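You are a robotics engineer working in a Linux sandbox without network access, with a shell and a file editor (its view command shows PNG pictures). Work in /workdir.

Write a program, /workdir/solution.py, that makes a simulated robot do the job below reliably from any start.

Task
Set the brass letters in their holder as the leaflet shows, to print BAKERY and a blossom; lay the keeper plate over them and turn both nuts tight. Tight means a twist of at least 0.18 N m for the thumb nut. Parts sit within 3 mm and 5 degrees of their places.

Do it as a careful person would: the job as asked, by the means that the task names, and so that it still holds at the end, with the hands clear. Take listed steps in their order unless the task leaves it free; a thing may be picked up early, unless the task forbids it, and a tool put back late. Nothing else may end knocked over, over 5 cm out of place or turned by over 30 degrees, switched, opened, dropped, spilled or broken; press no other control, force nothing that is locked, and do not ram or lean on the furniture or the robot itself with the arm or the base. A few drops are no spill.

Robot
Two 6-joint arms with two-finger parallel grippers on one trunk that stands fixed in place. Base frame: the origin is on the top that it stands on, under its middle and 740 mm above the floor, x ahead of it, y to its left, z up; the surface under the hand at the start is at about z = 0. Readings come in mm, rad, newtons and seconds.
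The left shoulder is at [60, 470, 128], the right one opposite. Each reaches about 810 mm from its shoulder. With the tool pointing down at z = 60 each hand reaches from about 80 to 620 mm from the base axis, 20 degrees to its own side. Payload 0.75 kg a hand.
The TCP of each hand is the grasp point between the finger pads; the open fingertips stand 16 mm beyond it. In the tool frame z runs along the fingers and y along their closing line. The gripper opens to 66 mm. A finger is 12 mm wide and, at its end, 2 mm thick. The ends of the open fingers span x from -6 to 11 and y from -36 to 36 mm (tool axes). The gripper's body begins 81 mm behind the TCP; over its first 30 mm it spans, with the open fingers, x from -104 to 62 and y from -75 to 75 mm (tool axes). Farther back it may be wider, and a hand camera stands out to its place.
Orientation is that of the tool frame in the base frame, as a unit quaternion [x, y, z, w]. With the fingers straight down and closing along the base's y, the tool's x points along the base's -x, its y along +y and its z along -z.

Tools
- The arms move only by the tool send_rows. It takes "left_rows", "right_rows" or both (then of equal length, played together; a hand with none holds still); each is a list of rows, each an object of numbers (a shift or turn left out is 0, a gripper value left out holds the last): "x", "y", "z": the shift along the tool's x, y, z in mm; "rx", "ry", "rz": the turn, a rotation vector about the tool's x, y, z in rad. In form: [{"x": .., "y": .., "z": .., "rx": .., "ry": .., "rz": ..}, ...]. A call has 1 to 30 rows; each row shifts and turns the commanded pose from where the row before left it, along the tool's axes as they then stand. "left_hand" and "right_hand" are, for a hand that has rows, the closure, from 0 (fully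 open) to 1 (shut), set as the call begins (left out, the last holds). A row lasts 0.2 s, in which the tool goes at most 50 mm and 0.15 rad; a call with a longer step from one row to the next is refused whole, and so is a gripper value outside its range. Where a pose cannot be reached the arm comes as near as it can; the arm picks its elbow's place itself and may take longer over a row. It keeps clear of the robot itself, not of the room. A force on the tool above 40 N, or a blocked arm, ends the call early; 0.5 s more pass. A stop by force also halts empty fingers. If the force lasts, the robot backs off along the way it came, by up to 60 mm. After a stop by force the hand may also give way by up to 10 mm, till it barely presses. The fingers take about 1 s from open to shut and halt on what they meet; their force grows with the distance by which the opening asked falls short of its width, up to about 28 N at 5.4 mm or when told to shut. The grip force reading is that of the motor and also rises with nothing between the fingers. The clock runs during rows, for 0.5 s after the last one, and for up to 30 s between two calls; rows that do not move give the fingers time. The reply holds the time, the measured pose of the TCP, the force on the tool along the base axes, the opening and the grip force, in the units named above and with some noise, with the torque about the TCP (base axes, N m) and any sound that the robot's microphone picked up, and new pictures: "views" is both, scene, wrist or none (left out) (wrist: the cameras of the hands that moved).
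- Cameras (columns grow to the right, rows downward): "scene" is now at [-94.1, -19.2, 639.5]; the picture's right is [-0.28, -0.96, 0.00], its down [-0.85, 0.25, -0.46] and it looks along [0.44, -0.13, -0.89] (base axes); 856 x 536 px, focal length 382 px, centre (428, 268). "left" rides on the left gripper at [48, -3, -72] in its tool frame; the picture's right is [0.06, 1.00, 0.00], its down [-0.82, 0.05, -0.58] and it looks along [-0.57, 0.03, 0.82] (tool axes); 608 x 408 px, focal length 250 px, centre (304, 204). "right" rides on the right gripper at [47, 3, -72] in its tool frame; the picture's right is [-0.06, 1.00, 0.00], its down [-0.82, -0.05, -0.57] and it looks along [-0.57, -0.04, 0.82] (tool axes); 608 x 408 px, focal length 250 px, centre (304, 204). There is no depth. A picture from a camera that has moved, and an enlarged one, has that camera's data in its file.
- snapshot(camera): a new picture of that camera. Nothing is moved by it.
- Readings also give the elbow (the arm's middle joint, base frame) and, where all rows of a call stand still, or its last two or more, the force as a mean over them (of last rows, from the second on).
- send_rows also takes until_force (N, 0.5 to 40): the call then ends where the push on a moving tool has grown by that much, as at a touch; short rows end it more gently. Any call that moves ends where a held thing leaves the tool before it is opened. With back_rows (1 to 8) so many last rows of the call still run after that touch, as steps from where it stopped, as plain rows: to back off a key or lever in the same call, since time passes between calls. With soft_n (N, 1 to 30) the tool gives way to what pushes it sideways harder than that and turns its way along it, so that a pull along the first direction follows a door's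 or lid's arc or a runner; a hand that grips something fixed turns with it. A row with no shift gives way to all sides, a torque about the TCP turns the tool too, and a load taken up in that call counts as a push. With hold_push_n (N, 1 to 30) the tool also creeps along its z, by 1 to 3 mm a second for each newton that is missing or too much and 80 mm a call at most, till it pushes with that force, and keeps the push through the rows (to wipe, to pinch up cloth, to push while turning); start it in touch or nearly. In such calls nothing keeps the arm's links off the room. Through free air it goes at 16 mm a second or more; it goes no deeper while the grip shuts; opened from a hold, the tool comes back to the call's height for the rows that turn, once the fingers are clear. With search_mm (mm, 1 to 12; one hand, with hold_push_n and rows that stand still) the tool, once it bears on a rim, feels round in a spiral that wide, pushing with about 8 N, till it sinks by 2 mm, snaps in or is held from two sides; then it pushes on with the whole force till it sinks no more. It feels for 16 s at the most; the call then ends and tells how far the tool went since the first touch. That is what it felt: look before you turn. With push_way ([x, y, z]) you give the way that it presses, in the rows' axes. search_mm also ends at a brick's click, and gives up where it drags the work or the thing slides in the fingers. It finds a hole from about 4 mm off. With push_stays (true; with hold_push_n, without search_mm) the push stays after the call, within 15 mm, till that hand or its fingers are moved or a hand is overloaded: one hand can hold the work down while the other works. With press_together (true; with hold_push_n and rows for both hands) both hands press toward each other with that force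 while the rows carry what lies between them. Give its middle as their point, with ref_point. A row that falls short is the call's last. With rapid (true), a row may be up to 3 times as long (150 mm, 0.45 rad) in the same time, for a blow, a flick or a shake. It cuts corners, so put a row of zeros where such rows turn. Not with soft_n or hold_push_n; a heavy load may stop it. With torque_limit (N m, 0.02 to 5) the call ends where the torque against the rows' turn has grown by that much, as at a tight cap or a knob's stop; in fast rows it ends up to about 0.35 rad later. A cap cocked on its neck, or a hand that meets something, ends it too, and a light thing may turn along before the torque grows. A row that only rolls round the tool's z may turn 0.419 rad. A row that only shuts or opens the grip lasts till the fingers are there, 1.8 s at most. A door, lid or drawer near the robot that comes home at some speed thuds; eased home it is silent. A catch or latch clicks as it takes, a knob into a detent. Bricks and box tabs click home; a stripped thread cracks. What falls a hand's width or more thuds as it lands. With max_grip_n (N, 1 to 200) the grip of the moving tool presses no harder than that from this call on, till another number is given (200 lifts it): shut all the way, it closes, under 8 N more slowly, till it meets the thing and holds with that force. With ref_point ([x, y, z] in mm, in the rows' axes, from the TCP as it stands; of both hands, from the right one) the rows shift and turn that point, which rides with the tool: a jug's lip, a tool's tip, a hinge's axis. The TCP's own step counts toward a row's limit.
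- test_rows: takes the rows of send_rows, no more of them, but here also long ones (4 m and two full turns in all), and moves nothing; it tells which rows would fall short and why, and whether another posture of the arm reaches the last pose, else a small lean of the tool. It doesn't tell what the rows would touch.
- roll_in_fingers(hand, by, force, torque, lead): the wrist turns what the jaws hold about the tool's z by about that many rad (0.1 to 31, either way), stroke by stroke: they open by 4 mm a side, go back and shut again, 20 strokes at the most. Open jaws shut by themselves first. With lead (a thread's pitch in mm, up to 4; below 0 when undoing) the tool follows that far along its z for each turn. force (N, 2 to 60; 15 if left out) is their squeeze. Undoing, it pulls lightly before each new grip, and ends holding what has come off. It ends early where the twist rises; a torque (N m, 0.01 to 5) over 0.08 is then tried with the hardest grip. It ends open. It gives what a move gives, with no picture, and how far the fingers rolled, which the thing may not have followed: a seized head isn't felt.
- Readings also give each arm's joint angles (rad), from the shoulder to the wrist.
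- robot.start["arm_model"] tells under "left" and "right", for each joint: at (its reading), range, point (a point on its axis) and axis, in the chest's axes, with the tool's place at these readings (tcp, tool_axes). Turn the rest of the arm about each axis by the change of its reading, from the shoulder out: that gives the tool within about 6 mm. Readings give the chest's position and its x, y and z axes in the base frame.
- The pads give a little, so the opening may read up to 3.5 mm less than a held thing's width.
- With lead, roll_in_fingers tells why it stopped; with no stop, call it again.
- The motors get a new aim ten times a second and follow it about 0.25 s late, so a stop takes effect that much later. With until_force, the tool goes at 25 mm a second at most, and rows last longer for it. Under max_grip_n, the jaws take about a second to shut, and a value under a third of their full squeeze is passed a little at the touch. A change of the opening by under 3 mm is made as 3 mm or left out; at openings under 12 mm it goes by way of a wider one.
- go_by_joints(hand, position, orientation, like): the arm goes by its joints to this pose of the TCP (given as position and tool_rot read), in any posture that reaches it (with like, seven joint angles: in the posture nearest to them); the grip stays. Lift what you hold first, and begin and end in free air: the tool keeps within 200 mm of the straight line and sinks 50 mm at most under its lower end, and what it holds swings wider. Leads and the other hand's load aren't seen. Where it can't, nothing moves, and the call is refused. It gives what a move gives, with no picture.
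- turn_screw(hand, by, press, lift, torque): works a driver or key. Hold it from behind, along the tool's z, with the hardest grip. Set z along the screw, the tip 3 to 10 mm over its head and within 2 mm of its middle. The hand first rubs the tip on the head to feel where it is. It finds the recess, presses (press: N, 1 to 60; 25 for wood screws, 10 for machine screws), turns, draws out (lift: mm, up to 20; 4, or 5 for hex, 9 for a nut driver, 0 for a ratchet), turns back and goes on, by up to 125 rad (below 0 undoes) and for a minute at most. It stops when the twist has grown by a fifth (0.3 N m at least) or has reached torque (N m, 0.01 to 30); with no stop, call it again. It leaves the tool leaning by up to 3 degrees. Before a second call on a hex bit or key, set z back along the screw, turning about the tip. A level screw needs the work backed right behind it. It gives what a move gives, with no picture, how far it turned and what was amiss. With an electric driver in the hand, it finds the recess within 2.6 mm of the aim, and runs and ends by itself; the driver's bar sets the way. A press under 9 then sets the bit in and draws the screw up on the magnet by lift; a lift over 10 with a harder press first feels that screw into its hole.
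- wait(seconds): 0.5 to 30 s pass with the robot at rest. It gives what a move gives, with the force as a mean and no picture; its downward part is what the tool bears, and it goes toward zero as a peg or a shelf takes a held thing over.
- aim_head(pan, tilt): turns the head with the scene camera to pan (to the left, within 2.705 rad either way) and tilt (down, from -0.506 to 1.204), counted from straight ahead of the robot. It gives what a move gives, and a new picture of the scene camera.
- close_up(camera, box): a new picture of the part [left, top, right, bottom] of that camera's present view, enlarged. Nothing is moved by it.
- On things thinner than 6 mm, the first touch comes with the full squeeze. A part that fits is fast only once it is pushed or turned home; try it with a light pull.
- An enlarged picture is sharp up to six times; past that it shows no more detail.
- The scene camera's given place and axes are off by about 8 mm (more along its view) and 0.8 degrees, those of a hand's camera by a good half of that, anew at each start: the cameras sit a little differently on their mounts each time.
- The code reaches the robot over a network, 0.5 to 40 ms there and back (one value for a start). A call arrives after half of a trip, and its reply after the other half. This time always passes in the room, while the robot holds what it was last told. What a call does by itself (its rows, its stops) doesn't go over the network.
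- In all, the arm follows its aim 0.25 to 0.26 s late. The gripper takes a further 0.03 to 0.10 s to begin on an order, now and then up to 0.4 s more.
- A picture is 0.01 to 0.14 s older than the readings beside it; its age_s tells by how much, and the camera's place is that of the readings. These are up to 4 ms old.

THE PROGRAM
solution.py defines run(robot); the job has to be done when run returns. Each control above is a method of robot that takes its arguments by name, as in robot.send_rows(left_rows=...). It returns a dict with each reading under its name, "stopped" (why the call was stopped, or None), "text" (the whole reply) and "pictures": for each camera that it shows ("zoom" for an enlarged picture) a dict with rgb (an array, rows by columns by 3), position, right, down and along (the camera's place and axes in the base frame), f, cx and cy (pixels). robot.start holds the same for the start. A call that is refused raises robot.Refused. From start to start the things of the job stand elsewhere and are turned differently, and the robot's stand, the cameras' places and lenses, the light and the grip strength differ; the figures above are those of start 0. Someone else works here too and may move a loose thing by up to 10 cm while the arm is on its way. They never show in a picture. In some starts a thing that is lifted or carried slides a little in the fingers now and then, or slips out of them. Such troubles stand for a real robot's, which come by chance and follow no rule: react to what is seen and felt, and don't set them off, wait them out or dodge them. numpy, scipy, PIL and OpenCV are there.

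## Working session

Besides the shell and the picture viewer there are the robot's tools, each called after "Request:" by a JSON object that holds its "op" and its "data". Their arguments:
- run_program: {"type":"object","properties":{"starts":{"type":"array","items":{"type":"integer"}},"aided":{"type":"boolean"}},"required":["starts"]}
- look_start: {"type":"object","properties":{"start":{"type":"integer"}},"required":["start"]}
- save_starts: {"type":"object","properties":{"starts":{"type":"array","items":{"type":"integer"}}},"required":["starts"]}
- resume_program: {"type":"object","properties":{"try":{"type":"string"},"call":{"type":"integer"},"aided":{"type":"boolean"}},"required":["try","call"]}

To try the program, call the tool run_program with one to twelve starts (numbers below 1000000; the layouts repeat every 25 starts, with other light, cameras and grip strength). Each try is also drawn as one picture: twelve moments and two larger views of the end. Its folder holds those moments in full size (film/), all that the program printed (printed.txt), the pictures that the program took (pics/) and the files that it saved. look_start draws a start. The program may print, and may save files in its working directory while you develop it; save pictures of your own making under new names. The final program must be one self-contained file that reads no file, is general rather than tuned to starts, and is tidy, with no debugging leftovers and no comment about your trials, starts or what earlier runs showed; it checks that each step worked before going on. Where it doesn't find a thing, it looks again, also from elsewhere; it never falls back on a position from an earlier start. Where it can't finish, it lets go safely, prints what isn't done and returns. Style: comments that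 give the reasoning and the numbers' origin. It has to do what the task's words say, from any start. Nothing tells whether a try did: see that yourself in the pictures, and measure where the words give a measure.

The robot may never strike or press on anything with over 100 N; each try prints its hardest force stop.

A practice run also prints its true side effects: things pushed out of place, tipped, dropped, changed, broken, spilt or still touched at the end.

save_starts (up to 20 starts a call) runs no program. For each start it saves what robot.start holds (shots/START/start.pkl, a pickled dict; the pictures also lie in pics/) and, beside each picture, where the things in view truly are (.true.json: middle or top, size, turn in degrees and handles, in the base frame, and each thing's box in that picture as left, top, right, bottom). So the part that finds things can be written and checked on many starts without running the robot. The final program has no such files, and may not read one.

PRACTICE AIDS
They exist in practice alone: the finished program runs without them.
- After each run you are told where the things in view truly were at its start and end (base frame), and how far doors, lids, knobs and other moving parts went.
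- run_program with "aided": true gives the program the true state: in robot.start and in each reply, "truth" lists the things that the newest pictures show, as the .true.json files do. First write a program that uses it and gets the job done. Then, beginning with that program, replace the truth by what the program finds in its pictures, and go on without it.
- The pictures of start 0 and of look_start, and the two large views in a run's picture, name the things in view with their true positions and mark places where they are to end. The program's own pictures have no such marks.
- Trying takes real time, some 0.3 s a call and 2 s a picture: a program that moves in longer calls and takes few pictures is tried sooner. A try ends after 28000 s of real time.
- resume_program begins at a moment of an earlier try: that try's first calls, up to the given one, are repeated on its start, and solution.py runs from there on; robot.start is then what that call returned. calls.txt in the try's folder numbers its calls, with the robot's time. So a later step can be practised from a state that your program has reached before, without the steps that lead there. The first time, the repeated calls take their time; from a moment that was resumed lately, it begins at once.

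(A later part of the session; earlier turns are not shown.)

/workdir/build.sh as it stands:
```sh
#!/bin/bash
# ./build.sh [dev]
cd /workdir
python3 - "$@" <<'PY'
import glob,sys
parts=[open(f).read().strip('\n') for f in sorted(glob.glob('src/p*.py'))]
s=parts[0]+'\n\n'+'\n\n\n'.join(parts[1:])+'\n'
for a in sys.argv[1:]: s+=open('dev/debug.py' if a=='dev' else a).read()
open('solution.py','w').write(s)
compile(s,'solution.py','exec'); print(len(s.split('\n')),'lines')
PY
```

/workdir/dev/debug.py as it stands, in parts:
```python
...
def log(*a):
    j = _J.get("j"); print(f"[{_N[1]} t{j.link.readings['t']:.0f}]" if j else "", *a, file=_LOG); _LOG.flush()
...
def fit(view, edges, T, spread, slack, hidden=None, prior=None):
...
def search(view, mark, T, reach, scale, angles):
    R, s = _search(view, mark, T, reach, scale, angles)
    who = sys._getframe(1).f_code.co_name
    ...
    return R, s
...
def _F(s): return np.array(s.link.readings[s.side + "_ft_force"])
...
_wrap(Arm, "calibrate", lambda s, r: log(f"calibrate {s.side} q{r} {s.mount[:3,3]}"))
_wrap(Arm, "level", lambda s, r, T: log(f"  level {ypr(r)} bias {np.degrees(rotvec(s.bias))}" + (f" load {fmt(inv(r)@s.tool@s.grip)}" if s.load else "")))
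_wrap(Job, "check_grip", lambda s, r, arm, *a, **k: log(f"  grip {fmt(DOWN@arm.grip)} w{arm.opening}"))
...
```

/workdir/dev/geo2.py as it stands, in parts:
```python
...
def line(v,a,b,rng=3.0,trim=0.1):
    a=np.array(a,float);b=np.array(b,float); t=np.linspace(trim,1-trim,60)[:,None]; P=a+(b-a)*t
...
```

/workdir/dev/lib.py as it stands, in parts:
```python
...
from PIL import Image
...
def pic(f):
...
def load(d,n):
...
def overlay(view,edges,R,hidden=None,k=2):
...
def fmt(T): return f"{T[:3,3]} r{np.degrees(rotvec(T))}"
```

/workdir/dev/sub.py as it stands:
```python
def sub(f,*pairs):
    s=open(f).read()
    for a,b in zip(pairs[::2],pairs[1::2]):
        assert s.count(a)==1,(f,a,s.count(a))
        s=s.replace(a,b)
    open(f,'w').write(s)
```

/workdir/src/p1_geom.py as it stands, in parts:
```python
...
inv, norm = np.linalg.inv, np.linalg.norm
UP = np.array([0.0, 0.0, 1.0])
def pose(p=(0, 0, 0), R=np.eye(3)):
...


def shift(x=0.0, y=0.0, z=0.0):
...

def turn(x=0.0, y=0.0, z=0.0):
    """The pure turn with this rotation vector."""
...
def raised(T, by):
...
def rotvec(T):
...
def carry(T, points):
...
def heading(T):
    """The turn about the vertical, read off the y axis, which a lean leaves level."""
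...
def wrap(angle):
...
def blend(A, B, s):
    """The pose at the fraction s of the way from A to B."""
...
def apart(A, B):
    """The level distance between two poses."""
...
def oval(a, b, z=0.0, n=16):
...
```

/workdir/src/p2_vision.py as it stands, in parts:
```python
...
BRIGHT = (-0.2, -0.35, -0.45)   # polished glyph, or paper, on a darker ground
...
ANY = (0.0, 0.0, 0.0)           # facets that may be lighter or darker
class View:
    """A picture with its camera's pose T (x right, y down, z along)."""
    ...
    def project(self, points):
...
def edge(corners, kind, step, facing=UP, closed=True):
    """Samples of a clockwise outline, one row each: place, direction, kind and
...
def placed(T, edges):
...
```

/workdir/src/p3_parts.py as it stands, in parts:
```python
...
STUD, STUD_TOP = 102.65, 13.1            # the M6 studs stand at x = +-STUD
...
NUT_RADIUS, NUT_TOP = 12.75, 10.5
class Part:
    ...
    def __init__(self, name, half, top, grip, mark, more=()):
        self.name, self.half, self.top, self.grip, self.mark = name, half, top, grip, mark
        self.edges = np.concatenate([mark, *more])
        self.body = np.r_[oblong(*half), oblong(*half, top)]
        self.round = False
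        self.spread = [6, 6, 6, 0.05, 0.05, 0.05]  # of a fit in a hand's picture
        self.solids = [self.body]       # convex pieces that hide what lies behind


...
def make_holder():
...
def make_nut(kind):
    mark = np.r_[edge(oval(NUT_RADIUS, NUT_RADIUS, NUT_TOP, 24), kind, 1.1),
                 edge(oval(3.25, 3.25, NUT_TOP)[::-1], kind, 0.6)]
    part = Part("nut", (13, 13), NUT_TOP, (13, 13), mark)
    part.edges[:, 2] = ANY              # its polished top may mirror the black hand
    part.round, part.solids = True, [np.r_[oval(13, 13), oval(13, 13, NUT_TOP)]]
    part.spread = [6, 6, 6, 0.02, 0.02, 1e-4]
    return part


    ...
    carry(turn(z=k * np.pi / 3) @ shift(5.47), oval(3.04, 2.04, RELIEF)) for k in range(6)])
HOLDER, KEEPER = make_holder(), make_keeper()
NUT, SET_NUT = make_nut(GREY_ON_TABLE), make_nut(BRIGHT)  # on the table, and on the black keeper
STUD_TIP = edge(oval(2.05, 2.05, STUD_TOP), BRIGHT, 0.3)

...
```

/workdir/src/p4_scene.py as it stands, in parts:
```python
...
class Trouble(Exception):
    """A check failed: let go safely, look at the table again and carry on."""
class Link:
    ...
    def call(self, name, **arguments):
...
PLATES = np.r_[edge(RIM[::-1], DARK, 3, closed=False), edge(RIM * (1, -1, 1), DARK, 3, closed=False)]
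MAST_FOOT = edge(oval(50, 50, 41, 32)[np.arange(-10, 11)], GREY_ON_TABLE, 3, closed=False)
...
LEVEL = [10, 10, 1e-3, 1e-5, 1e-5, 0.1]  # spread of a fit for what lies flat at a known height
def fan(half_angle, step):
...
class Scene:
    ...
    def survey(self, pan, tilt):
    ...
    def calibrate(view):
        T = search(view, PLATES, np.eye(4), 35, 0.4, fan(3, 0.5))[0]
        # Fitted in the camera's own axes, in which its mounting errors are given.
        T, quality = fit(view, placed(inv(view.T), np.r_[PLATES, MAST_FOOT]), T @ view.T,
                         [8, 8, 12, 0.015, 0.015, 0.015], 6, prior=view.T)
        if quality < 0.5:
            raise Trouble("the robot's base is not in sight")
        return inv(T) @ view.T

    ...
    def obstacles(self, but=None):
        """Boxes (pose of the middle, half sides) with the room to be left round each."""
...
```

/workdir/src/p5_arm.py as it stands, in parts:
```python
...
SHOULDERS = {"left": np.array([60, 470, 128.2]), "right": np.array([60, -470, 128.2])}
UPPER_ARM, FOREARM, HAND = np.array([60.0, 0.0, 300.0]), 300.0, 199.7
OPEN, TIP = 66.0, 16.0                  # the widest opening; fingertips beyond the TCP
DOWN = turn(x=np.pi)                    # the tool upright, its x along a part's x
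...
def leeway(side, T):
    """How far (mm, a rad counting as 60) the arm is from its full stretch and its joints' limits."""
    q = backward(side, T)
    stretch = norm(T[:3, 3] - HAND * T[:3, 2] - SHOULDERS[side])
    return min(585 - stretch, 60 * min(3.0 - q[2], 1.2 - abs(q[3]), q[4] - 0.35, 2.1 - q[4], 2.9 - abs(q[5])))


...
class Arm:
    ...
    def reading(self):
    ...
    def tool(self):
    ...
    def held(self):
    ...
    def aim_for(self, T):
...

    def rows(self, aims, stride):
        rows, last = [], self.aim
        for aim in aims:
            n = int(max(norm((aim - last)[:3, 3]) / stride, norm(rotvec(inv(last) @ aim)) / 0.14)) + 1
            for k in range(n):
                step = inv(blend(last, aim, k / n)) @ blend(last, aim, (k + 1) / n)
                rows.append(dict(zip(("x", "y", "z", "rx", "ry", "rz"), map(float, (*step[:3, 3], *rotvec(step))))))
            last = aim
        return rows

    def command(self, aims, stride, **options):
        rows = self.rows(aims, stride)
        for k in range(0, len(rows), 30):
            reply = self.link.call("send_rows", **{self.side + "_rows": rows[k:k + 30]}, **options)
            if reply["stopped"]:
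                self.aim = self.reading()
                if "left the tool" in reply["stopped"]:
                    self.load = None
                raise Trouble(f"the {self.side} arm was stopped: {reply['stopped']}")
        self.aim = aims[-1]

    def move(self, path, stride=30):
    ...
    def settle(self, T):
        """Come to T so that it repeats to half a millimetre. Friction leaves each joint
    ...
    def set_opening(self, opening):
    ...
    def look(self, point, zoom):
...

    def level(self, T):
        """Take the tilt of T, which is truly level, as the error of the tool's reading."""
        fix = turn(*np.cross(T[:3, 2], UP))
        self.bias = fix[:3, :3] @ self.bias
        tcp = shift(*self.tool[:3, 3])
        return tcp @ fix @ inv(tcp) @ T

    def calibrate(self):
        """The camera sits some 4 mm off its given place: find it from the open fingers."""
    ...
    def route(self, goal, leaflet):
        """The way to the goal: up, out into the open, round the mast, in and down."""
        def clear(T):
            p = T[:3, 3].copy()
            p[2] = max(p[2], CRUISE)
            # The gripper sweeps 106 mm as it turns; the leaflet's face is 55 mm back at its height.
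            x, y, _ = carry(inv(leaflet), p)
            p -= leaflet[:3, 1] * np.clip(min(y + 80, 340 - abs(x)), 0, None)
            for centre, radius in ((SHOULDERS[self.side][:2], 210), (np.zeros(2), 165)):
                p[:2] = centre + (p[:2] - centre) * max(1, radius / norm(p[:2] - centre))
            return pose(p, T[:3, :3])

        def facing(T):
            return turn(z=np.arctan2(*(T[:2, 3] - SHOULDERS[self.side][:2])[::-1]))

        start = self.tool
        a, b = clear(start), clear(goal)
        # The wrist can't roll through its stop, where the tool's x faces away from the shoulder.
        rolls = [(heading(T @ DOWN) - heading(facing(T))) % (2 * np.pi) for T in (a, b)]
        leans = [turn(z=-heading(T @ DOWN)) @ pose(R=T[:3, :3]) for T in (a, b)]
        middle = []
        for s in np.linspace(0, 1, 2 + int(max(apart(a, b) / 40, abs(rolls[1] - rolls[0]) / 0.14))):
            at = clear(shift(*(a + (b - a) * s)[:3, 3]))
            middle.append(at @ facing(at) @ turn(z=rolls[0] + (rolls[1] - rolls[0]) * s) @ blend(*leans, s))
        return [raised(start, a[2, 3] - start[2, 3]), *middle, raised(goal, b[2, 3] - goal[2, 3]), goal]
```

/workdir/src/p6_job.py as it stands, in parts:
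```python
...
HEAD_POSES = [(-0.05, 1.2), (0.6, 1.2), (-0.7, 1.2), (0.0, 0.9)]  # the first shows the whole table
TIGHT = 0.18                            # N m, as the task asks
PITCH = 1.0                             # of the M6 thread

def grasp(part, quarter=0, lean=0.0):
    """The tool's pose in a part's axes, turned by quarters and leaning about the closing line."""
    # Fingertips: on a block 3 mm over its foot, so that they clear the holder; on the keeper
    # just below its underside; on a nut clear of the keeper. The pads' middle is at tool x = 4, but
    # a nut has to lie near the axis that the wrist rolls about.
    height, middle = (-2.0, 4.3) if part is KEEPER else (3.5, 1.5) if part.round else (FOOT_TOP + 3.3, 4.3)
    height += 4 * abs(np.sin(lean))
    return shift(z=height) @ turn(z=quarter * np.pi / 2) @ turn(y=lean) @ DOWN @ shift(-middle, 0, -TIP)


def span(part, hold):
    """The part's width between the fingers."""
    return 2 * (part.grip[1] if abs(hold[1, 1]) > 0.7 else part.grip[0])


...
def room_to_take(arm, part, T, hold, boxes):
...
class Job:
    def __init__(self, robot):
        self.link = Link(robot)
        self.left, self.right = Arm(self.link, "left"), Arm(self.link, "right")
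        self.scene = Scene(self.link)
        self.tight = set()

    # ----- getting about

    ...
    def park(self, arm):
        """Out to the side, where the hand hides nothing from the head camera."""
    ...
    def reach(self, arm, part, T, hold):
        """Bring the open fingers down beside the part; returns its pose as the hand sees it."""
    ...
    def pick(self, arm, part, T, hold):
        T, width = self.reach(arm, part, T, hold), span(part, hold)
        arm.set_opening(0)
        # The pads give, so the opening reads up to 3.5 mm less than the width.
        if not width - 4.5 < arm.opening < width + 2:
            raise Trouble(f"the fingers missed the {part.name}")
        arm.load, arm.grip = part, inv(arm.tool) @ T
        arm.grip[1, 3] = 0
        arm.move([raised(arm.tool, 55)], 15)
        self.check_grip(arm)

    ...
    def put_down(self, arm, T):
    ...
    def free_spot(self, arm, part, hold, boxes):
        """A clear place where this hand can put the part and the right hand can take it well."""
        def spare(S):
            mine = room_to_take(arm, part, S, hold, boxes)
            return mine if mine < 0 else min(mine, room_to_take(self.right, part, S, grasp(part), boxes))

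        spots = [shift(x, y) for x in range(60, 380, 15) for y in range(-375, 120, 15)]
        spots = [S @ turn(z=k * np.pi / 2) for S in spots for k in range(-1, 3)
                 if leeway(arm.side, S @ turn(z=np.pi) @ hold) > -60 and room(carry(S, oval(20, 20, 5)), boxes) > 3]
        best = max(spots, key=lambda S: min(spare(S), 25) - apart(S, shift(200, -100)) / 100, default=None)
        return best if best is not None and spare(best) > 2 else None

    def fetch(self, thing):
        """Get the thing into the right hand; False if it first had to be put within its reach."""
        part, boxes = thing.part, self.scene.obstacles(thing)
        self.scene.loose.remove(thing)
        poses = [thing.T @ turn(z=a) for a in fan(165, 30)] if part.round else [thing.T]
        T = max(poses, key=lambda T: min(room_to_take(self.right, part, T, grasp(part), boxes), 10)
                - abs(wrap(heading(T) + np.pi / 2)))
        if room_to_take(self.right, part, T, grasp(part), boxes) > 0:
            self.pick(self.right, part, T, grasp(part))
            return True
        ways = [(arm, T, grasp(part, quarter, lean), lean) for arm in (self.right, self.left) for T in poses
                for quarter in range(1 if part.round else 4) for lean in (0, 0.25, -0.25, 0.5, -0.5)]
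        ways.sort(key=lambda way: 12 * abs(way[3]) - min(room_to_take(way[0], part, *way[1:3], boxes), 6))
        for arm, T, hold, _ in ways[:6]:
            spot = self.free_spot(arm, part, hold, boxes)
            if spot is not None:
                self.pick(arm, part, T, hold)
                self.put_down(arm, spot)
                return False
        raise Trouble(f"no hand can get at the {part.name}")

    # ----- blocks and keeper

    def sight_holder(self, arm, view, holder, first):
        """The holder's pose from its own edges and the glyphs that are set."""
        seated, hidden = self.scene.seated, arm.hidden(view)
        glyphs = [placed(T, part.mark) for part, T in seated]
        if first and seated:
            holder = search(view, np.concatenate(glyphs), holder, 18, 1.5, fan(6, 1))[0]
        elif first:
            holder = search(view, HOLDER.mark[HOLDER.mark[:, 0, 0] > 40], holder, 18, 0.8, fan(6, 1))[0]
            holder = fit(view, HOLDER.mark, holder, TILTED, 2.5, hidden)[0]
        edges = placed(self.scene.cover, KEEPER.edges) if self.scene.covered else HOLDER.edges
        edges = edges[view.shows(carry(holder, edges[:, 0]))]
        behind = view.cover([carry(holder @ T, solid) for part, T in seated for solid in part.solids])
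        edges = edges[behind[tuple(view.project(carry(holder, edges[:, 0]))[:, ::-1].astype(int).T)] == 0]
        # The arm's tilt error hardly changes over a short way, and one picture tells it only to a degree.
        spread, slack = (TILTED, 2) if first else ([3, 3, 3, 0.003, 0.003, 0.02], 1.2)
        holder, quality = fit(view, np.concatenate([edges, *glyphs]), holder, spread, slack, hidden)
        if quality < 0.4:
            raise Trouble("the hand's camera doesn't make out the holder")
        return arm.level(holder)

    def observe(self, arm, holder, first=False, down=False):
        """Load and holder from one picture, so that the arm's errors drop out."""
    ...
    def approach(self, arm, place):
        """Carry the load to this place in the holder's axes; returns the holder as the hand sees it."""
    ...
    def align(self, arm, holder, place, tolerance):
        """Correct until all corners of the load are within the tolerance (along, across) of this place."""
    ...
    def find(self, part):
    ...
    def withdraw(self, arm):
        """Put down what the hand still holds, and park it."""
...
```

View /workdir/pics/a.png

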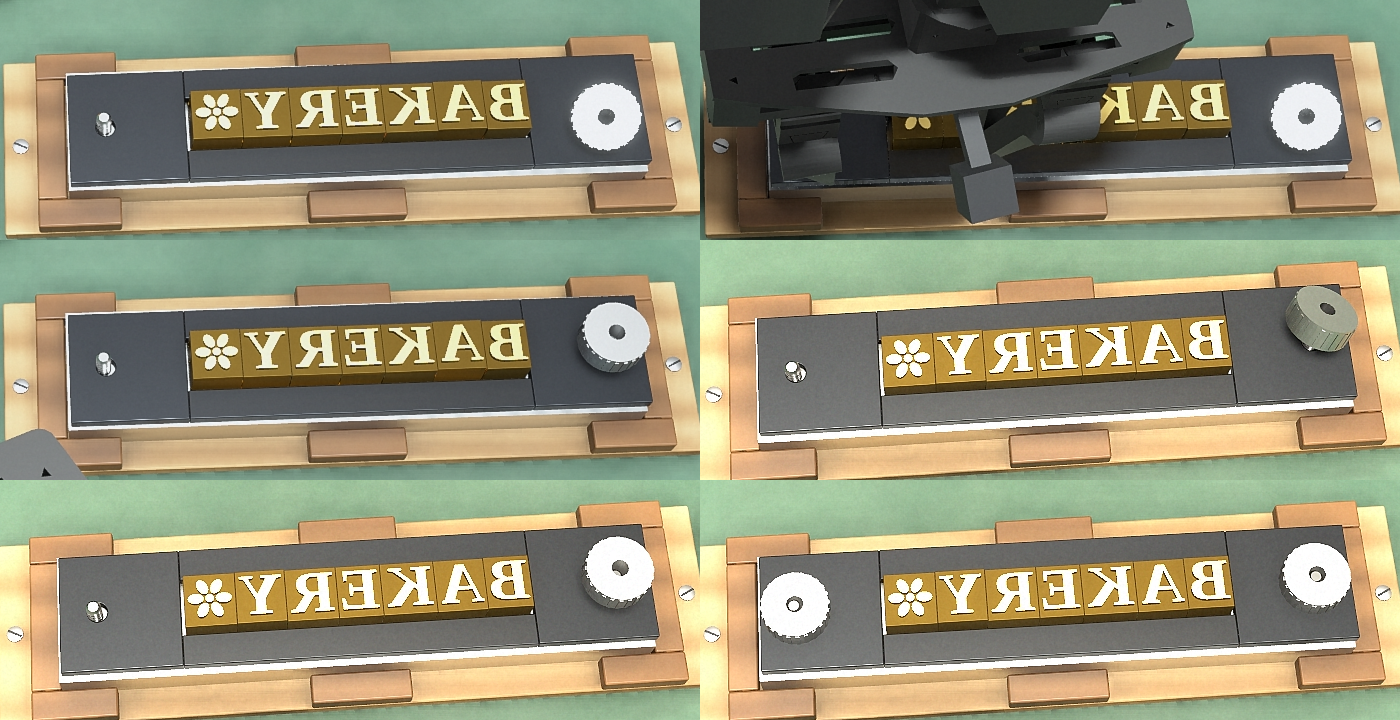

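```bash
cd /workdir && grep -h "out of reach" runs/022_start{3,5,15}/log.txt | cut -c1-220; cp -r src src_022 && cat > /tmp/e.py <<'E'
exec(open('dev/sub.py').read())
sub('src/p4_scene.py','''        T = search(view, PLATES, np.eye(4), 35, 0.4, fan(3, 0.5))[0]
        # Fitted in the camera's own axes, in which its mounting errors are given.
        T, quality = fit(view, placed(inv(view.T), np.r_[PLATES, MAST_FOOT]), T @ view.T,
                         [8, 8, 12, 0.015, 0.015, 0.015], 6, prior=view.T)
        if quality < 0.5:
''','''        # The plates are 740 mm apart, so an error in the camera's height has to be searched for too.
        guesses = [search(view, PLATES, shift(z=z), 35, 0.4, fan(3, 0.5))[0] for z in range(-30, 31, 10)]
        # Fitted in the camera's own axes, in which its mounting errors are given.
        edges, spread = placed(inv(view.T), np.r_[PLATES, MAST_FOOT]), [8, 8, 12, 0.015, 0.015, 0.015]
        T, quality = max((fit(view, edges, T @ view.T, spread, 6, prior=view.T) for T in guesses), key=lambda f: f[1])
        if quality < 0.6:
''')
sub('src/p5_arm.py','''            if reply["stopped"]:
                self.aim = self.reading()
                if "left the tool" in reply["stopped"]:
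                    self.load = None
                raise Trouble(f"the {self.side} arm was stopped: {reply['stopped']}")
''','''            if reply["stopped"] or "out of reach" in reply["text"]:
                self.aim = self.reading()
                if "left the tool" in reply["text"]:
                    self.load = None
                raise Trouble(f"the {self.side} arm didn't get there: {reply['stopped'] or 'out of reach'}")
''','''    def rows(self, aims, stride):
        rows, last = [], self.aim
        for aim in aims:
            n = int(max(norm((aim - last)[:3, 3]) / stride, norm(rotvec(inv(last) @ aim)) / 0.14)) + 1
''','''    def rows(self, aims, stride, sweep=0.14):
        rows, last = [], self.aim
        for aim in aims:
            n = int(max(norm((aim - last)[:3, 3]) / stride, norm(rotvec(inv(last) @ aim)) / sweep)) + 1
''','''    def level(self, T):
        """Take the tilt of T, which is truly level, as the error of the tool's reading."""
        fix = turn(*np.cross(T[:3, 2], UP))
''','''    def level(self, T, facing=None):
        """T is truly level and, if given, has this heading: the rest is the error of the tool's reading."""
        fix = turn(z=0 if facing is None else wrap(facing - heading(T))) @ turn(*np.cross(T[:3, 2], UP))
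''','''            for centre, radius in ((SHOULDERS[self.side][:2], 210), (np.zeros(2), 165)):
                p[:2] = centre + (p[:2] - centre) * max(1, radius / norm(p[:2] - centre))
            return pose(p, T[:3, :3])
''','''            for _ in range(10):
                for centre, radius in ((SHOULDERS[self.side][:2], 210), (np.zeros(2), 165)):
                    p[:2] = centre + (p[:2] - centre) * max(1, radius / norm(p[:2] - centre))
                wrist = p - HAND * T[:3, 2] - SHOULDERS[self.side]
                p[:2] -= wrist[:2] * max(0, 1 - np.sqrt((STRETCH - 10) ** 2 - wrist[2] ** 2) / norm(wrist[:2]))
            return pose(p, T[:3, :3])
''','''            at = clear(shift(*(a + (b - a) * s)[:3, 3]))
            middle.append(at @ facing(at) @ turn(z=rolls[0] + (rolls[1] - rolls[0]) * s) @ blend(*leans, s))
        return [raised(start, a[2, 3] - start[2, 3]), *middle, raised(goal, b[2, 3] - goal[2, 3]), goal]
''','''            at = shift(*(a + (b - a) * s)[:3, 3])
            middle.append(clear(at @ facing(at) @ turn(z=rolls[0] + (rolls[1] - rolls[0]) * s) @ blend(*leans, s)))
        return [raised(start, a[2, 3] - start[2, 3]), *middle, raised(goal, b[2, 3] - goal[2, 3]), goal]

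    def reaches(self, goal, leaflet, play):
        """Ask the robot, which guards its own body, about the way there and play mm round the goal."""
        path = self.route(goal, leaflet)
        path = path[1:-3:len(path) // 20 + 1] + path[-3:]
        path += [shift(x * play, y * play, -play / 2) @ goal @ turn(z=(x + y) * play / 140)
                 for x, y in ((1, 0), (0, 1), (-1, 0), (0, -1))]
        rows = self.rows([self.aim_for(T) for T in path], 4000, np.pi)
        return "fall short" not in self.link.call("test_rows", **{self.side + "_rows": rows})["text"]
''','min(585 - stretch,','min(STRETCH - stretch,','''OPEN, TIP = 66.0''','''STRETCH = 585.0                         # from shoulder to wrist, with the elbow still a little bent
OPEN, TIP = 66.0''')
sub('src/p3_parts.py','''        self.round = False
''','''        self.round, self.period = False, 360  # it is the same after a turn by so many degrees
''','''    part.round, part.solids = True, [np.r_[oval(13, 13), oval(13, 13, NUT_TOP)]]
''','''    part.round, part.period, part.solids = True, 15, [np.r_[oval(13, 13), oval(13, 13, NUT_TOP)]]
''','''HOLDER, KEEPER = make_holder()''','''BLOCKS["blossom"].period = 180
HOLDER, KEEPER = make_holder()''','''STUD_TIP = edge(oval(2.05, 2.05, STUD_TOP), BRIGHT, 0.3)''',
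'''STUD_TIP = np.r_[edge(oval(2.05, 2.05, STUD_TOP), ANY, 0.3), edge(oval(3, 3, STUD_TOP - 0.95), ANY, 0.3)]''')
sub('src/p6_job.py','''def grasp(part, quarter=0, lean=0.0):
    """The tool's pose in a part's axes, turned by quarters and leaning about the closing line."""''','''def grasp(part, spin=0, lean=0.0):
    """The tool's pose in a part's axes, spun by some degrees and leaning about the closing line."""''',
'turn(z=quarter * np.pi / 2)','turn(z=np.radians(spin))',
'''    return 2 * (part.grip[1] if abs(hold[1, 1]) > 0.7 else part.grip[0])
''','''    return 2 * (part.grip[1] if part.round else np.abs(hold[:2, 1]) @ part.grip)
''','''        self.tight = set()
''','''        self.tight = set()
        self.misses = collections.Counter()  # ways of taking a thing that were tried in vain
''','''        T, width = self.reach(arm, part, T, hold), span(part, hold)
        arm.set_opening(0)
        # The pads give, so the opening reads up to 3.5 mm less than the width.
        if not width - 4.5 < arm.opening < width + 2:
            raise Trouble(f"the fingers missed the {part.name}")
''','''        T = self.reach(arm, part, T, hold)
        arm.set_opening(0)
        # A block that is taken askew either stays so or turns square to the pads.
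        skew = 0 if part.round else (heading(hold @ DOWN) + np.pi / 4) % (np.pi / 2) - np.pi / 4
        miss, skew = min((abs(span(part, turn(z=-a) @ hold) - 1.2 - arm.opening), a) for a in (0, skew))
        if miss > 3.3:                  # the pads give, so the opening reads up to 3.5 mm less than the width
            raise Trouble(f"the fingers missed the {part.name}")
        T = T @ turn(z=skew)
''','''        best = max(spots, key=lambda S: min(spare(S), 25) - apart(S, shift(200, -100)) / 100, default=None)
        return best if best is not None and spare(best) > 2 else None
''','''        spots.sort(key=lambda S: apart(S, shift(200, -100)) / 100 - min(spare(S), 25))
        return next((S for S in spots[:12] if spare(S) > 2 and arm.reaches(S @ hold, self.scene.leaflet, 6)
                     and self.right.reaches(S @ grasp(part), self.scene.leaflet, 6)), None)
''','''        return arm.level(holder)
''','''        return arm.level(holder, heading(self.scene.holder))
''')
s=open('src/p6_job.py').read()
a=s.index('    def fetch(self'); b=s.index('    # ----- blocks and keeper')
s=s[:a]+'''    def ways(self, thing, boxes):
        """The ways of taking a thing that leave room, the plainest first."""
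        part, found = thing.part, []
        for arm, spin, lean in itertools.product((self.right, self.left), range(0, 360, 15), LEANS):
            T, hold = thing.T @ turn(z=np.radians(spin - spin % part.period)), grasp(part, spin % part.period, lean)
            spare = room_to_take(arm, part, T, hold, boxes)
            if spare > 0:
                # Only the upright right hand, square to the thing, can go on to set it.
                direct = arm is self.right and lean == 0 and spin % part.period == 0
                skew = abs((spin % part.period + 45) % 90 - 45)
                key = (arm.side, spin, lean, *np.round(thing.blob[:2, 3] / 20))
                cost = 15 * (not direct) + 12 * abs(lean) + skew / 2 + 10 * self.misses[key] - min(spare, 6)
                found.append((cost + abs(wrap(heading(T @ hold @ DOWN) + np.pi / 2)) / 2, key, arm, T, hold, direct))
        return [way[1:] for way in sorted(found, key=lambda way: way[0])]

    def fetch(self, thing):
        """Get the thing into the right hand; False if it first had to be put within its reach."""
        part, boxes = thing.part, self.scene.obstacles(thing)
        self.scene.loose.remove(thing)
        for play, (key, arm, T, hold, direct) in itertools.product((7, 2), self.ways(thing, boxes)[:50]):
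            if not arm.reaches(T @ hold, self.scene.leaflet, play):
                continue
            spot = None if direct else self.free_spot(arm, part, hold, boxes)
            if direct or spot is not None:
                self.misses[key] += 1
                self.pick(arm, part, T, hold)
                self.misses.clear()
                if not direct:
                    self.put_down(arm, spot @ inv(arm.grip) if False else spot)
                return direct
        raise Trouble(f"no hand can get at the {part.name}")

'''+s[b:]
s=s.replace("self.put_down(arm, spot @ inv(arm.grip) if False else spot)","self.put_down(arm, spot)")
s=s.replace('''TIGHT = 0.18 ''','''LEANS = (0, 0.25, -0.25, 0.5, -0.5, 0.75, -0.75)  # of the tool, to get in beside a shoulder or the mast
TIGHT = 0.18 ''')
open('src/p6_job.py','w').write(s)
E
python3 /tmp/e.py && cat > dev/c1.py <<'E'
exec(open('dev/lib.py').read())
for d in sorted(glob.glob('runs/02[2]*')):
    f=sorted(glob.glob(d+'/pics/*scene.png'))[1][:-4]
    print(d,fmt(Scene.calibrate(View(pic(f)))))
# stud fits
ims=[]
for d,n in (('022_start15',141),('022_start15',104),('022_start3',107))+tuple((f.split('/')[1],int(m)) for f in glob.glob('runs/0[12]*/log.txt') if f[5:8] in('015','016','022','021') for m in re.findall(r'fit(\d+) start_nut',open(f).read())):
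    try: v,e,T,sp,sl,h,who=load(d,n)
    except Exception as ex: continue
    if who!='start_nut': continue
    res=[fit(v,STUD_TIP,T@shift(x,y),LEVEL,0.5) for x in np.arange(-4.5,4.6,1.5) for y in (-1.5,0,1.5)]
    res.sort(key=lambda f:-f[1]); R,q=res[0]
    q2=max([f[1] for f in res if apart(f[0],R)>0.5])
    print(d,n,fmt(inv(T)@R),round(q,2),round(q2,2))
    u=(v.project(carry(R,(0,0,STUD_TOP)))*2).astype(int); ims.append(overlay(v,STUD_TIP,R)[u[1]-110:u[1]+70,u[0]-90:u[0]+90])
cv2.imwrite('pics/a.png',np.hstack(ims[:8]))
E
python3 dev/c1.py
```

```text
[459 t712]   reply send_rows {} | left hand out of reach, approached as far as the arm can: row 3 (row 3: the arm is stretched; short by 3.0 mm and 0.0 rad) left joints allow a turn about the tool's z of: [4.363, -1.571]
[470 t721]   reply send_rows {} | left hand out of reach, approached as far as the arm can: row 3 (row 3: the arm is stretched; short by 25.0 mm and 0.0 rad) left joints allow a turn about the tool's z of: [4.538, -1.396
[509 t782]   reply send_rows {} | left hand out of reach, approached as far as the arm can: row 8 (row 8: the arm would meet the robot's body; short by 13.0 mm and 0.017 rad) left joints allow a turn about the tool's z o
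[676 t1037]   reply send_rows {} | left hand out of reach, approached as far as the arm can: row 1 (row 1: the arm would meet the robot's body; short by 29.0 mm and 0.035 rad) left joints allow a turn about the tool's z 
[688 t1060]   reply send_rows {} | left hand out of reach, approached as far as the arm can: row 9 (row 9: the arm would meet the robot's body; short by 18.0 mm and 0.035 rad) left joints allow a turn about the tool's z 
[695 t1068]   reply send_rows {} | left hand out of reach, approached as far as the arm can: row 7 (row 7: the arm is stretched; short by 30.0 mm and 0.035 rad) left joints allow a turn about the tool's z of: [0.0, 0.0]
[696 t1069]   reply send_rows {} | left hand out of reach, approached as far as the arm can: row 6 (row 6: joint 6 at its end (1 is at the shoulder); short by 10.0 mm and 0.017 rad) left joints allow a turn about the too
[703 t1075]   reply send_rows {} | left hand out of reach, approached as far as the arm can: row 1 (row 1: the arm would meet the robot's body; short by 5.0 mm and 0.017 rad) left joints allow a turn about the tool's z o
[704 t1077]   reply send_rows {} | left hand out of reach, approached as far as the arm can: row 11 (row 11: joint 6 at its end (1 is at the shoulder); short by 19.0 mm and 0.017 rad) left joints allow a turn about the t
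[710 t1082]   reply send_rows {} | left hand out of reach, approached as far as the arm can: row 2 (row 2: joint 6 at its end (1 is at the shoulder); short by 18.0 mm and 0.052 rad) left joints allow a turn about the too
[711 t1083]   reply send_rows {} | left hand out of reach, approached as far as the arm can: row 2 (row 2: joint 6 at its end (1 is at the shoulder); short by 17.0 mm and 0.017 rad) left joints allow a turn about the too
[718 t1089]   reply send_rows {} | left hand out of reach, approached as far as the arm can: row 2 (row 2: joint 6 at its end (1 is at the shoulder); short by 18.0 mm and 0.052 rad) left joints allow a turn about the too
[719 t1090]   reply send_rows {} | left hand out of reach, approached as far as the arm can: row 2 (row 2: joint 6 at its end (1 is at the shoulder); short by 18.0 mm and 0.017 rad) left joints allow a turn about the too
[726 t1095]   reply send_rows {} | left hand out of reach, approached as far as the arm can: row 2 (row 2: joint 6 at its end (1 is at the shoulder); short by 29.0 mm and 0.07 rad) left joints allow a turn about the tool
[727 t1096]   reply send_rows {} | left hand out of reach, approached as far as the arm can: row 2 (row 2: joint 6 at its end (1 is at the shoulder); short by 16.0 mm and 0.017 rad) left joints allow a turn about the too
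[735 t1102]   reply send_rows {} | left hand out of reach, approached as far as the arm can: row 2 (row 2: joint 6 at its end (1 is at the shoulder); short by 28.0 mm and 0.087 rad) left joints allow a turn about the too
[736 t1103]   reply send_rows {} | left hand out of reach, approached as far as the arm can: row 1 (row 1: joint 6 at its end (1 is at the shoulder); short by 10.0 mm and 0.017 rad) left joints allow a turn about the too
[379 t590]   reply send_rows {} | right hand out of reach, approached as far as the arm can: row 3 (row 3: the arm would meet the robot's body; short by 5.0 mm and 0.0 rad) right joints allow a turn about the tool's z of
[382 t594]   reply send_rows {} | right hand out of reach, approached as far as the arm can: row 1 (row 1: the arm would meet the robot's body; short by 7.0 mm and 0.0 rad) right joints allow a turn about the tool's z of
[390 t602]   reply send_rows {} | right hand out of reach, approached as far as the arm can: row 1 (row 1: the arm would meet the robot's body; short by 26.0 mm and 0.07 rad) right joints allow a turn about the tool's z 
runs/022_start12 [ 7.06 -5.81 -3.8 ] r[-0.1   0.24  0.38]
runs/022_start15 [ 1.51 -0.68  7.95] r[0.28 1.   0.74]
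runs/022_start2 [  0.9   -0.03 -16.58] r[0.35 0.   0.49]
runs/022_start3 [-1.77  1.33  7.4 ] r[ 0.07 -0.14 -0.82]
runs/022_start5 [ 2.92 -1.32 -6.55] r[ 0.42 -0.41 -0.07]
runs/022_start7 [ 7.34 -2.22 -6.4 ] r[ 0.27  0.07 -0.06]
022_start15 141 [-2.88 -0.31  0.  ] r[ 0.   -0.    0.37] 0.77 0.47
022_start15 104 [ 0.1  -0.05 -0.  ] r[ 0.   -0.   -0.96] 0.78 0.51
022_start3 107 [ 1.17  1.15 -0.  ] r[-0.   -0.    0.15] 0.84 0.52
022_start3 107 [ 1.17  1.15 -0.  ] r[-0.   -0.    0.15] 0.84 0.52
022_start5 118 [0.1 0.  0. ] r[ 0.   -0.    0.29] 0.88 0.41
022_start5 152 [-0.05 -0.05  0.  ] r[-0.   -0.    0.04] 0.81 0.41
022_start15 104 [ 0.1  -0.05 -0.  ] r[ 0.   -0.   -0.96] 0.78 0.51
022_start15 141 [-2.88 -0.31  0.  ] r[ 0.   -0.    0.37] 0.77 0.47
016_start0 9 [0.11 0.07 0.  ] r[ 0.   -0.    0.37] 0.68 0.46
```

View /workdir/pics/a.png

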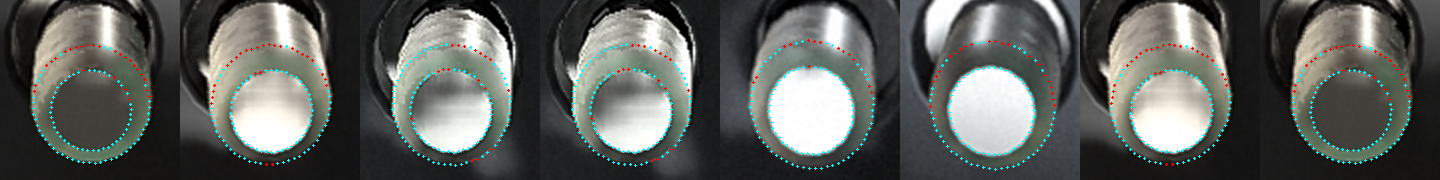

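```bash
cd /workdir && grep "SURVEY" runs/022_start5/log.txt | sed 's/holder.*cov/cov/; s/leaflet.*//' | tail -7; grep -n "aim_head" runs/022_start5/calls.txt | tail -7 | tr '\n' ';'; cat > dev/n1.py <<'E'

def run(robot):
    j=_J["j"]=Job(robot); arm=j.right
    try:
        for a in (j.left,j.right): j.park(a); a.calibrate()
        j.scene.survey(*HEAD_POSES[0])
        x=STUD
        while not j.fetch(j.find(NUT)):
            j.withdraw(j.left); j.withdraw(j.right); j.scene.survey(*HEAD_POSES[0])
        holder=j.approach(arm, shift(x+17-34,0,STUD_TOP+18))
        arm.settle(holder@shift(x-17,0,STUD_TOP+10)@inv(arm.grip))
        holder=j.observe(arm,holder)
        view=arm.look(carry(holder,(x,0,STUD_TOP)),4)
        T,q=max((fit(view,STUD_TIP,holder@shift(x+a,b),LEVEL,0.5) for a in np.arange(-3,3.1,1.5) for b in (-1.5,0,1.5)),key=lambda f:f[1])
        tip=shift(*carry(inv(holder)@T,(0,0,STUD_TOP))); print('tip',tip[:3,3],q)
        def state(tag):
            nonlocal holder
            holder=j.observe(arm,holder); R=inv(holder@tip)@arm.held
            tr=[t for t in j.link.readings.get('truth',[]) if 'nut' in t['name']] if isinstance(j.link.readings.get('truth'),list) else j.link.readings.get('truth')
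            print(tag,R[:3,3],'r',np.degrees(rotvec(R)),'grip',np.degrees(rotvec(DOWN@arm.grip))[1].round(1),'z',arm.tool[2,3].round(1),'F',_F(arm),[(t['centre'][2],t['tilt']) for t in tr if t['centre'][2]>20])
            return R
        for off,spin in ((0,0),(0,0.5),(0,1.5)):
            holder=j.align(arm,holder,tip@shift(off,0,3),(0.5,0.5)); state('aligned')
            goal=holder@tip@shift(off)@inv(arm.grip)
            for z in (1,-1,-2.5,-4):
                arm.move([raised(goal,z)],3); state(f' down {z}')
            if spin:
                c=shift(*arm.held[:3,3])
                arm.command([c@turn(z=-spin*s)@inv(c)@arm.aim for s in np.linspace(0,1,8)],5); state(f' turned {spin}')
            base=arm.aim
            for z in (10,16,22):
                arm.command([raised(base,z)],4); R=state(f' up {z}')
                if R[2,3]>3: break
            else:
                print('CAUGHT'); arm.command([base],4); break
    except Exception: traceback.print_exc(file=sys.stdout)
E
./build.sh dev dev/n1.py
```

```text
[451 t686] SURVEY cov False nuts [] 
[485 t729] SURVEY cov True nuts [] 
[515 t774] SURVEY cov True nuts [array([102.7,  -0. ,  11.6])] 
[902 t1241] SURVEY cov True nuts [array([102.7,  -0. ,   6.2])] 
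[931 t1289] SURVEY cov True nuts [array([102.7,  -0. ,   6.2])] 
[961 t1337] SURVEY cov True nuts [array([102.7,  -0. ,   6.2]), array([-102.6,    0. ,   10.9])] 
[1464 t1946] SURVEY cov True nuts [array([102.7,  -0. ,   5.9]), array([-102.6,   -0. ,    5.3])] 
447:447 685.9 s aim_head;482:482 728.6 s aim_head;512:512 774.0 s aim_head;897:897 1241.2 s aim_head;926:926 1289.4 s aim_head;958:958 1337.1 s aim_head;1460:1460 1945.7 s aim_head;1326 lines
```

Request:
{"op": "resume_program", "data": {"try": "022_start5", "call": 482, "aided": true}}

```text
start 5: the program ran to its end; ended at 766 s after 39 calls; force stops 0; side effects: type nut1 is still touched; picture: runs/025_start5/film.png
truly, at the start (base frame, mm): letter b block middle [75.0, 175.0, 12.0], turned -163.0 degrees; letter a block middle [0.0, -235.0, 12.0], turned 19.0 degrees; letter k block middle [107.0, 62.0, 12.0], turned 84.0 degrees; letter e block middle [-27.0, 105.0, 12.0], turned -88.0 degrees; letter r block middle [193.0, -278.0, 12.0], turned 33.0 degrees; letter y block middle [172.0, 98.0, 12.0], turned 98.0 degrees; blossom block middle [188.0, -493.0, 12.0], turned -161.0 degrees; keeper plate middle [214.0, -118.0, 17.0], turned -86.0 degrees; thumb nut middle [96.0, 124.0, 5.0], turned 81.0 degrees; thumb nut middle [147.0, -338.0, 5.0], turned -3.0 degrees; leaflet middle [458.0, 700.0, 133.0], turned -90.0 degrees; gold foil reel middle [510.0, -440.0, 50.0], turned 90.0 degrees; silver foil reel middle [490.0, -520.0, 30.0], turned 90.0 degrees; leaflet middle [414.0, -66.0, 133.0], turned -80.0 degrees
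truly, at the end (base frame, mm): letter b block middle [109.0, -170.0, 26.0], turned -90.0 degrees; letter a block middle [109.0, -151.0, 26.0], turned -90.0 degrees; letter k block middle [109.0, -130.0, 26.0], turned -90.0 degrees; letter e block middle [109.0, -111.0, 26.0], turned -90.0 degrees; letter r block middle [110.0, -92.0, 26.0], turned -90.0 degrees; letter y block middle [110.0, -73.0, 26.0], turned -90.0 degrees; blossom block middle [109.0, -53.0, 26.0], turned -89.0 degrees; keeper plate middle [109.0, -111.0, 24.0], turned -90.0 degrees; thumb nut middle [96.0, 124.0, 5.0], turned 81.0 degrees; thumb nut middle [113.0, -197.0, 53.0], turned 11.0 degrees; type holder middle [110.0, -110.0, 20.0], turned -90.0 degrees; keeper rest middle [213.0, -120.0, 7.0], turned -86.0 degrees; letter f block middle [30.0, -380.0, 12.0], turned -85.0 degrees; cake slice blank right side middle [167.0, 643.0, 1.0], turned to -0.0 degrees (shut 90.0, open 0.0); letter p block middle [20.0, 80.0, 12.0], turned -86.0 degrees; leaflet middle [414.0, -66.0, 133.0], turned -80.0 degrees
truly, parts that move: cake slice blank right side turns from 90 (shut) to 0 (open) degrees: -0 at the start, -0 to -0 on the way, -0 at the end; cake slice blank right ear turns from 107 (shut) to 0 (open) degrees: -0 at the start, -0 to -0 on the way, -0 at the end
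Traceback (most recent call last):
  File "solution.py", line 1299, in run
    holder=j.approach(arm, shift(x+17-34,0,STUD_TOP+18))
  File "solution.py", line 1002, in approach
    return self.observe(arm, self.scene.holder, True)
           ~~~~~~~~~~~~^^^^^^^^^^^^^^^^^^^^^^^^^^^^^^
  File "solution.py", line 1253, in g
    r = f(self, *a, **k)
  File "solution.py", line 995, in observe
    return self.sight_holder(arm, view, holder, first)
           ~~~~~~~~~~~~~~~~~^^^^^^^^^^^^^^^^^^^^^^^^^^
  File "solution.py", line 989, in sight_holder
    return arm.level(holder, heading(self.scene.holder))
           ~~~~~~~~~^^^^^^^^^^^^^^^^^^^^^^^^^^^^^^^^^^^^
  File "solution.py", line 1254, in g
    if after: after(self, r, *a, **k)
              ~~~~~^^^^^^^^^^^^^^^^^^
TypeError: <lambda>() takes 3 positional arguments but 4 were given
```

```bash
cd /workdir && sed -i 's/_wrap(Arm, "level", lambda s, r, T:/_wrap(Arm, "level", lambda s, r, T, *a:/' dev/debug.py && ./build.sh dev dev/n1.py
```

```text
1326 lines
```

Request:
{"op": "resume_program", "data": {"try": "022_start5", "call": 482, "aided": true}}

```text
start 5: the program ran to its end; ended at 809 s after 101 calls; force stops 0; side effects: type nut1 is still touched; picture: runs/026_start5/film.png
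truly, at the start (base frame, mm): letter b block middle [75.0, 175.0, 12.0], turned -163.0 degrees; letter a block middle [0.0, -235.0, 12.0], turned 19.0 degrees; letter k block middle [107.0, 62.0, 12.0], turned 84.0 degrees; letter e block middle [-27.0, 105.0, 12.0], turned -88.0 degrees; letter r block middle [193.0, -278.0, 12.0], turned 33.0 degrees; letter y block middle [172.0, 98.0, 12.0], turned 98.0 degrees; blossom block middle [188.0, -493.0, 12.0], turned -161.0 degrees; keeper plate middle [214.0, -118.0, 17.0], turned -86.0 degrees; thumb nut middle [96.0, 124.0, 5.0], turned 81.0 degrees; thumb nut middle [147.0, -338.0, 5.0], turned -3.0 degrees; leaflet middle [458.0, 700.0, 133.0], turned -90.0 degrees; gold foil reel middle [510.0, -440.0, 50.0], turned 90.0 degrees; silver foil reel middle [490.0, -520.0, 30.0], turned 90.0 degrees; leaflet middle [414.0, -66.0, 133.0], turned -80.0 degrees
truly, at the end (base frame, mm): letter b block middle [111.0, -169.0, 29.0], turned -90.0 degrees; letter a block middle [111.0, -150.0, 29.0], turned -90.0 degrees; letter k block middle [111.0, -129.0, 29.0], turned -90.0 degrees; letter e block middle [111.0, -110.0, 28.0], turned -89.0 degrees; letter r block middle [111.0, -91.0, 28.0], turned -89.0 degrees; letter y block middle [110.0, -71.0, 28.0], turned -89.0 degrees; blossom block middle [110.0, -51.0, 27.0], turned -89.0 degrees; keeper plate middle [111.0, -110.0, 26.0], turned -89.0 degrees; thumb nut middle [96.0, 124.0, 5.0], turned 81.0 degrees; thumb nut middle [111.0, -212.0, 42.0], turned -67.0 degrees; type holder middle [111.0, -110.0, 23.0], turned -90.0 degrees; keeper rest middle [213.0, -120.0, 7.0], turned -86.0 degrees; letter f block middle [30.0, -380.0, 12.0], turned -85.0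 degrees; cake slice blank right side middle [167.0, 643.0, 1.0], turned to -0.0 degrees (shut 90.0, open 0.0); letter p block middle [20.0, 80.0, 12.0], turned -86.0 degrees; leaflet middle [458.0, 700.0, 133.0], turned -90.0 degrees
truly, parts that move: cake slice blank right side turns from 90 (shut) to 0 (open) degrees: -0 at the start, -0 to -0 on the way, -0 at the end; cake slice blank right ear turns from 107 (shut) to 0 (open) degrees: -0 at the start, -0 to -0 on the way, -0 at the end
.1] [(39.0, 5)]
 down -2.5 [-3.5  0.2 -1.9] r [ 0.4 -3.2  0.1] grip -4.6 z 55.2 F [ 0.7 -0.7 12.7] [(39.0, 9)]
 down -4 [-1.8 -0.1  0. ] r [  0.2 -13.1  -0. ] grip -14.7 z 54.2 F [-0.3 -0.9 13.4] [(38.0, 15)]
 up 10 [ 2.6 -1.   1.3] r [ -0.3 -15.7   0. ] grip -16.4 z 54.4 F [-0.2  2.6 -2.8] [(39.0, 17)]
 up 16 [ 7.8 -1.9  6.4] r [ -0.5 -17.2   0.2] grip -16.9 z 58.7 F [ 0.5  0.2 -4.2] [(43.0, 18)]
aligned [-0.4 -0.3  3.2] r [-0.1  0.3 -0.1] grip -16.6 z 57.6 F [0.2 0.2 2.4] [(42.0, 1)]
 down 1 [0.9 0.9 0.9] r [ 0.4 -0.2  0.3] grip -16.6 z 55.4 F [1.6 0.7 1.9] [(40.0, 1)]
 down -1 [-0.4  1.3  0.9] r [0.4 0.  0.2] grip -16.7 z 55.4 F [ 0.3 -2.5  9.6] [(40.0, 0)]
 down -2.5 [-1.1  1.4  0.8] r [ 0.6 -0.   0.2] grip -16.9 z 55.1 F [ 0.4 -4.7 12.8] [(39.0, 1)]
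 down -4 [-2.9  1.   0.4] r [ 0.4 -0.7  0.5] grip -17.9 z 55.1 F [ 0.  -2.6 11.6] [(39.0, 2)]
 turned 0.5 [-6.4  3.5 -1.5] r [ -2.3  -9.8 -27.8] grip -28.4 z 52.8 F [ 1.8 -3.3  9.9] [(38.0, 12)]
 up 10 [0.4 0.7 0.7] r [ -2.6 -13.  -28.4] grip -29.8 z 54.2 F [ 0.   0.5 -3.7] [(39.0, 14)]
 up 16 [ 2.8 -0.1  5.5] r [ -2.6 -13.7 -28.4] grip -30.0 z 58.1 F [ 0.9 -0.1 -3.4] [(43.0, 14)]
aligned [0.3 0.2 2.6] r [-0.3  0.2  0.5] grip -29.7 z 55.9 F [ 0.7 -1.3  1.1] [(42.0, 1)]
 down 1 [ 1.2 -0.2  1. ] r [-0.3 -0.5 -0.1] grip -30.0 z 54.0 F [2.4 0.4 0.5] [(40.0, 1)]
 down -1 [ 1.5 -1.8 -0.1] r [-0.4 -0.4 -0.7] grip -30.0 z 52.8 F [0.9 0.6 2.3] [(39.0, 1)]
 down -2.5 [ 2.2 -1.7 -1.3] r [-0.1  0.3 -0.4] grip -29.3 z 51.5 F [ 1.  -2.7  6.3] [(38.0, 0)]
 down -4 [ 1.8 -1.6 -1.5] r [-0.   0.6 -0.4] grip -29.2 z 51.4 F [ 0.8 -7.1 11.7] [(38.0, 0)]
 turned 1.5 [ 0.7 -3.4 -1.7] r [  0.3   0.2 -85.7] grip -29.7 z 48.2 F [-12.6 -13.4  14.6] [(37.0, 0)]
 up 10 [ 0.6 -3.9 -1.3] r [  0.1  -0.3 -86.5] grip -30.0 z 49.4 F [ -5.9  -0.4 -10.2] [(38.0, 0)]
Traceback (most recent call last):
  File "solution.py", line 1321, in run
    arm.command([raised(base,z)],4); R=state(f' up {z}')
                                       ~~~~~^^^^^^^^^^^^
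  File "solution.py", line 1307, in state
    holder=j.observe(arm,holder); R=inv(holder@tip)@arm.held
  File "solution.py", line 1253, in g
    r = f(self, *a, **k)
  File "solution.py", line 995, in observe
    return self.sight_holder(arm, view, holder, first)
           ~~~~~~~~~~~~~~~~~^^^^^^^^^^^^^^^^^^^^^^^^^^
  File "solution.py", line 988, in sight_holder
    raise Trouble("the hand's camera doesn't make out the holder")
<run_path>.Trouble: the hand's camera doesn't make out the holder
```

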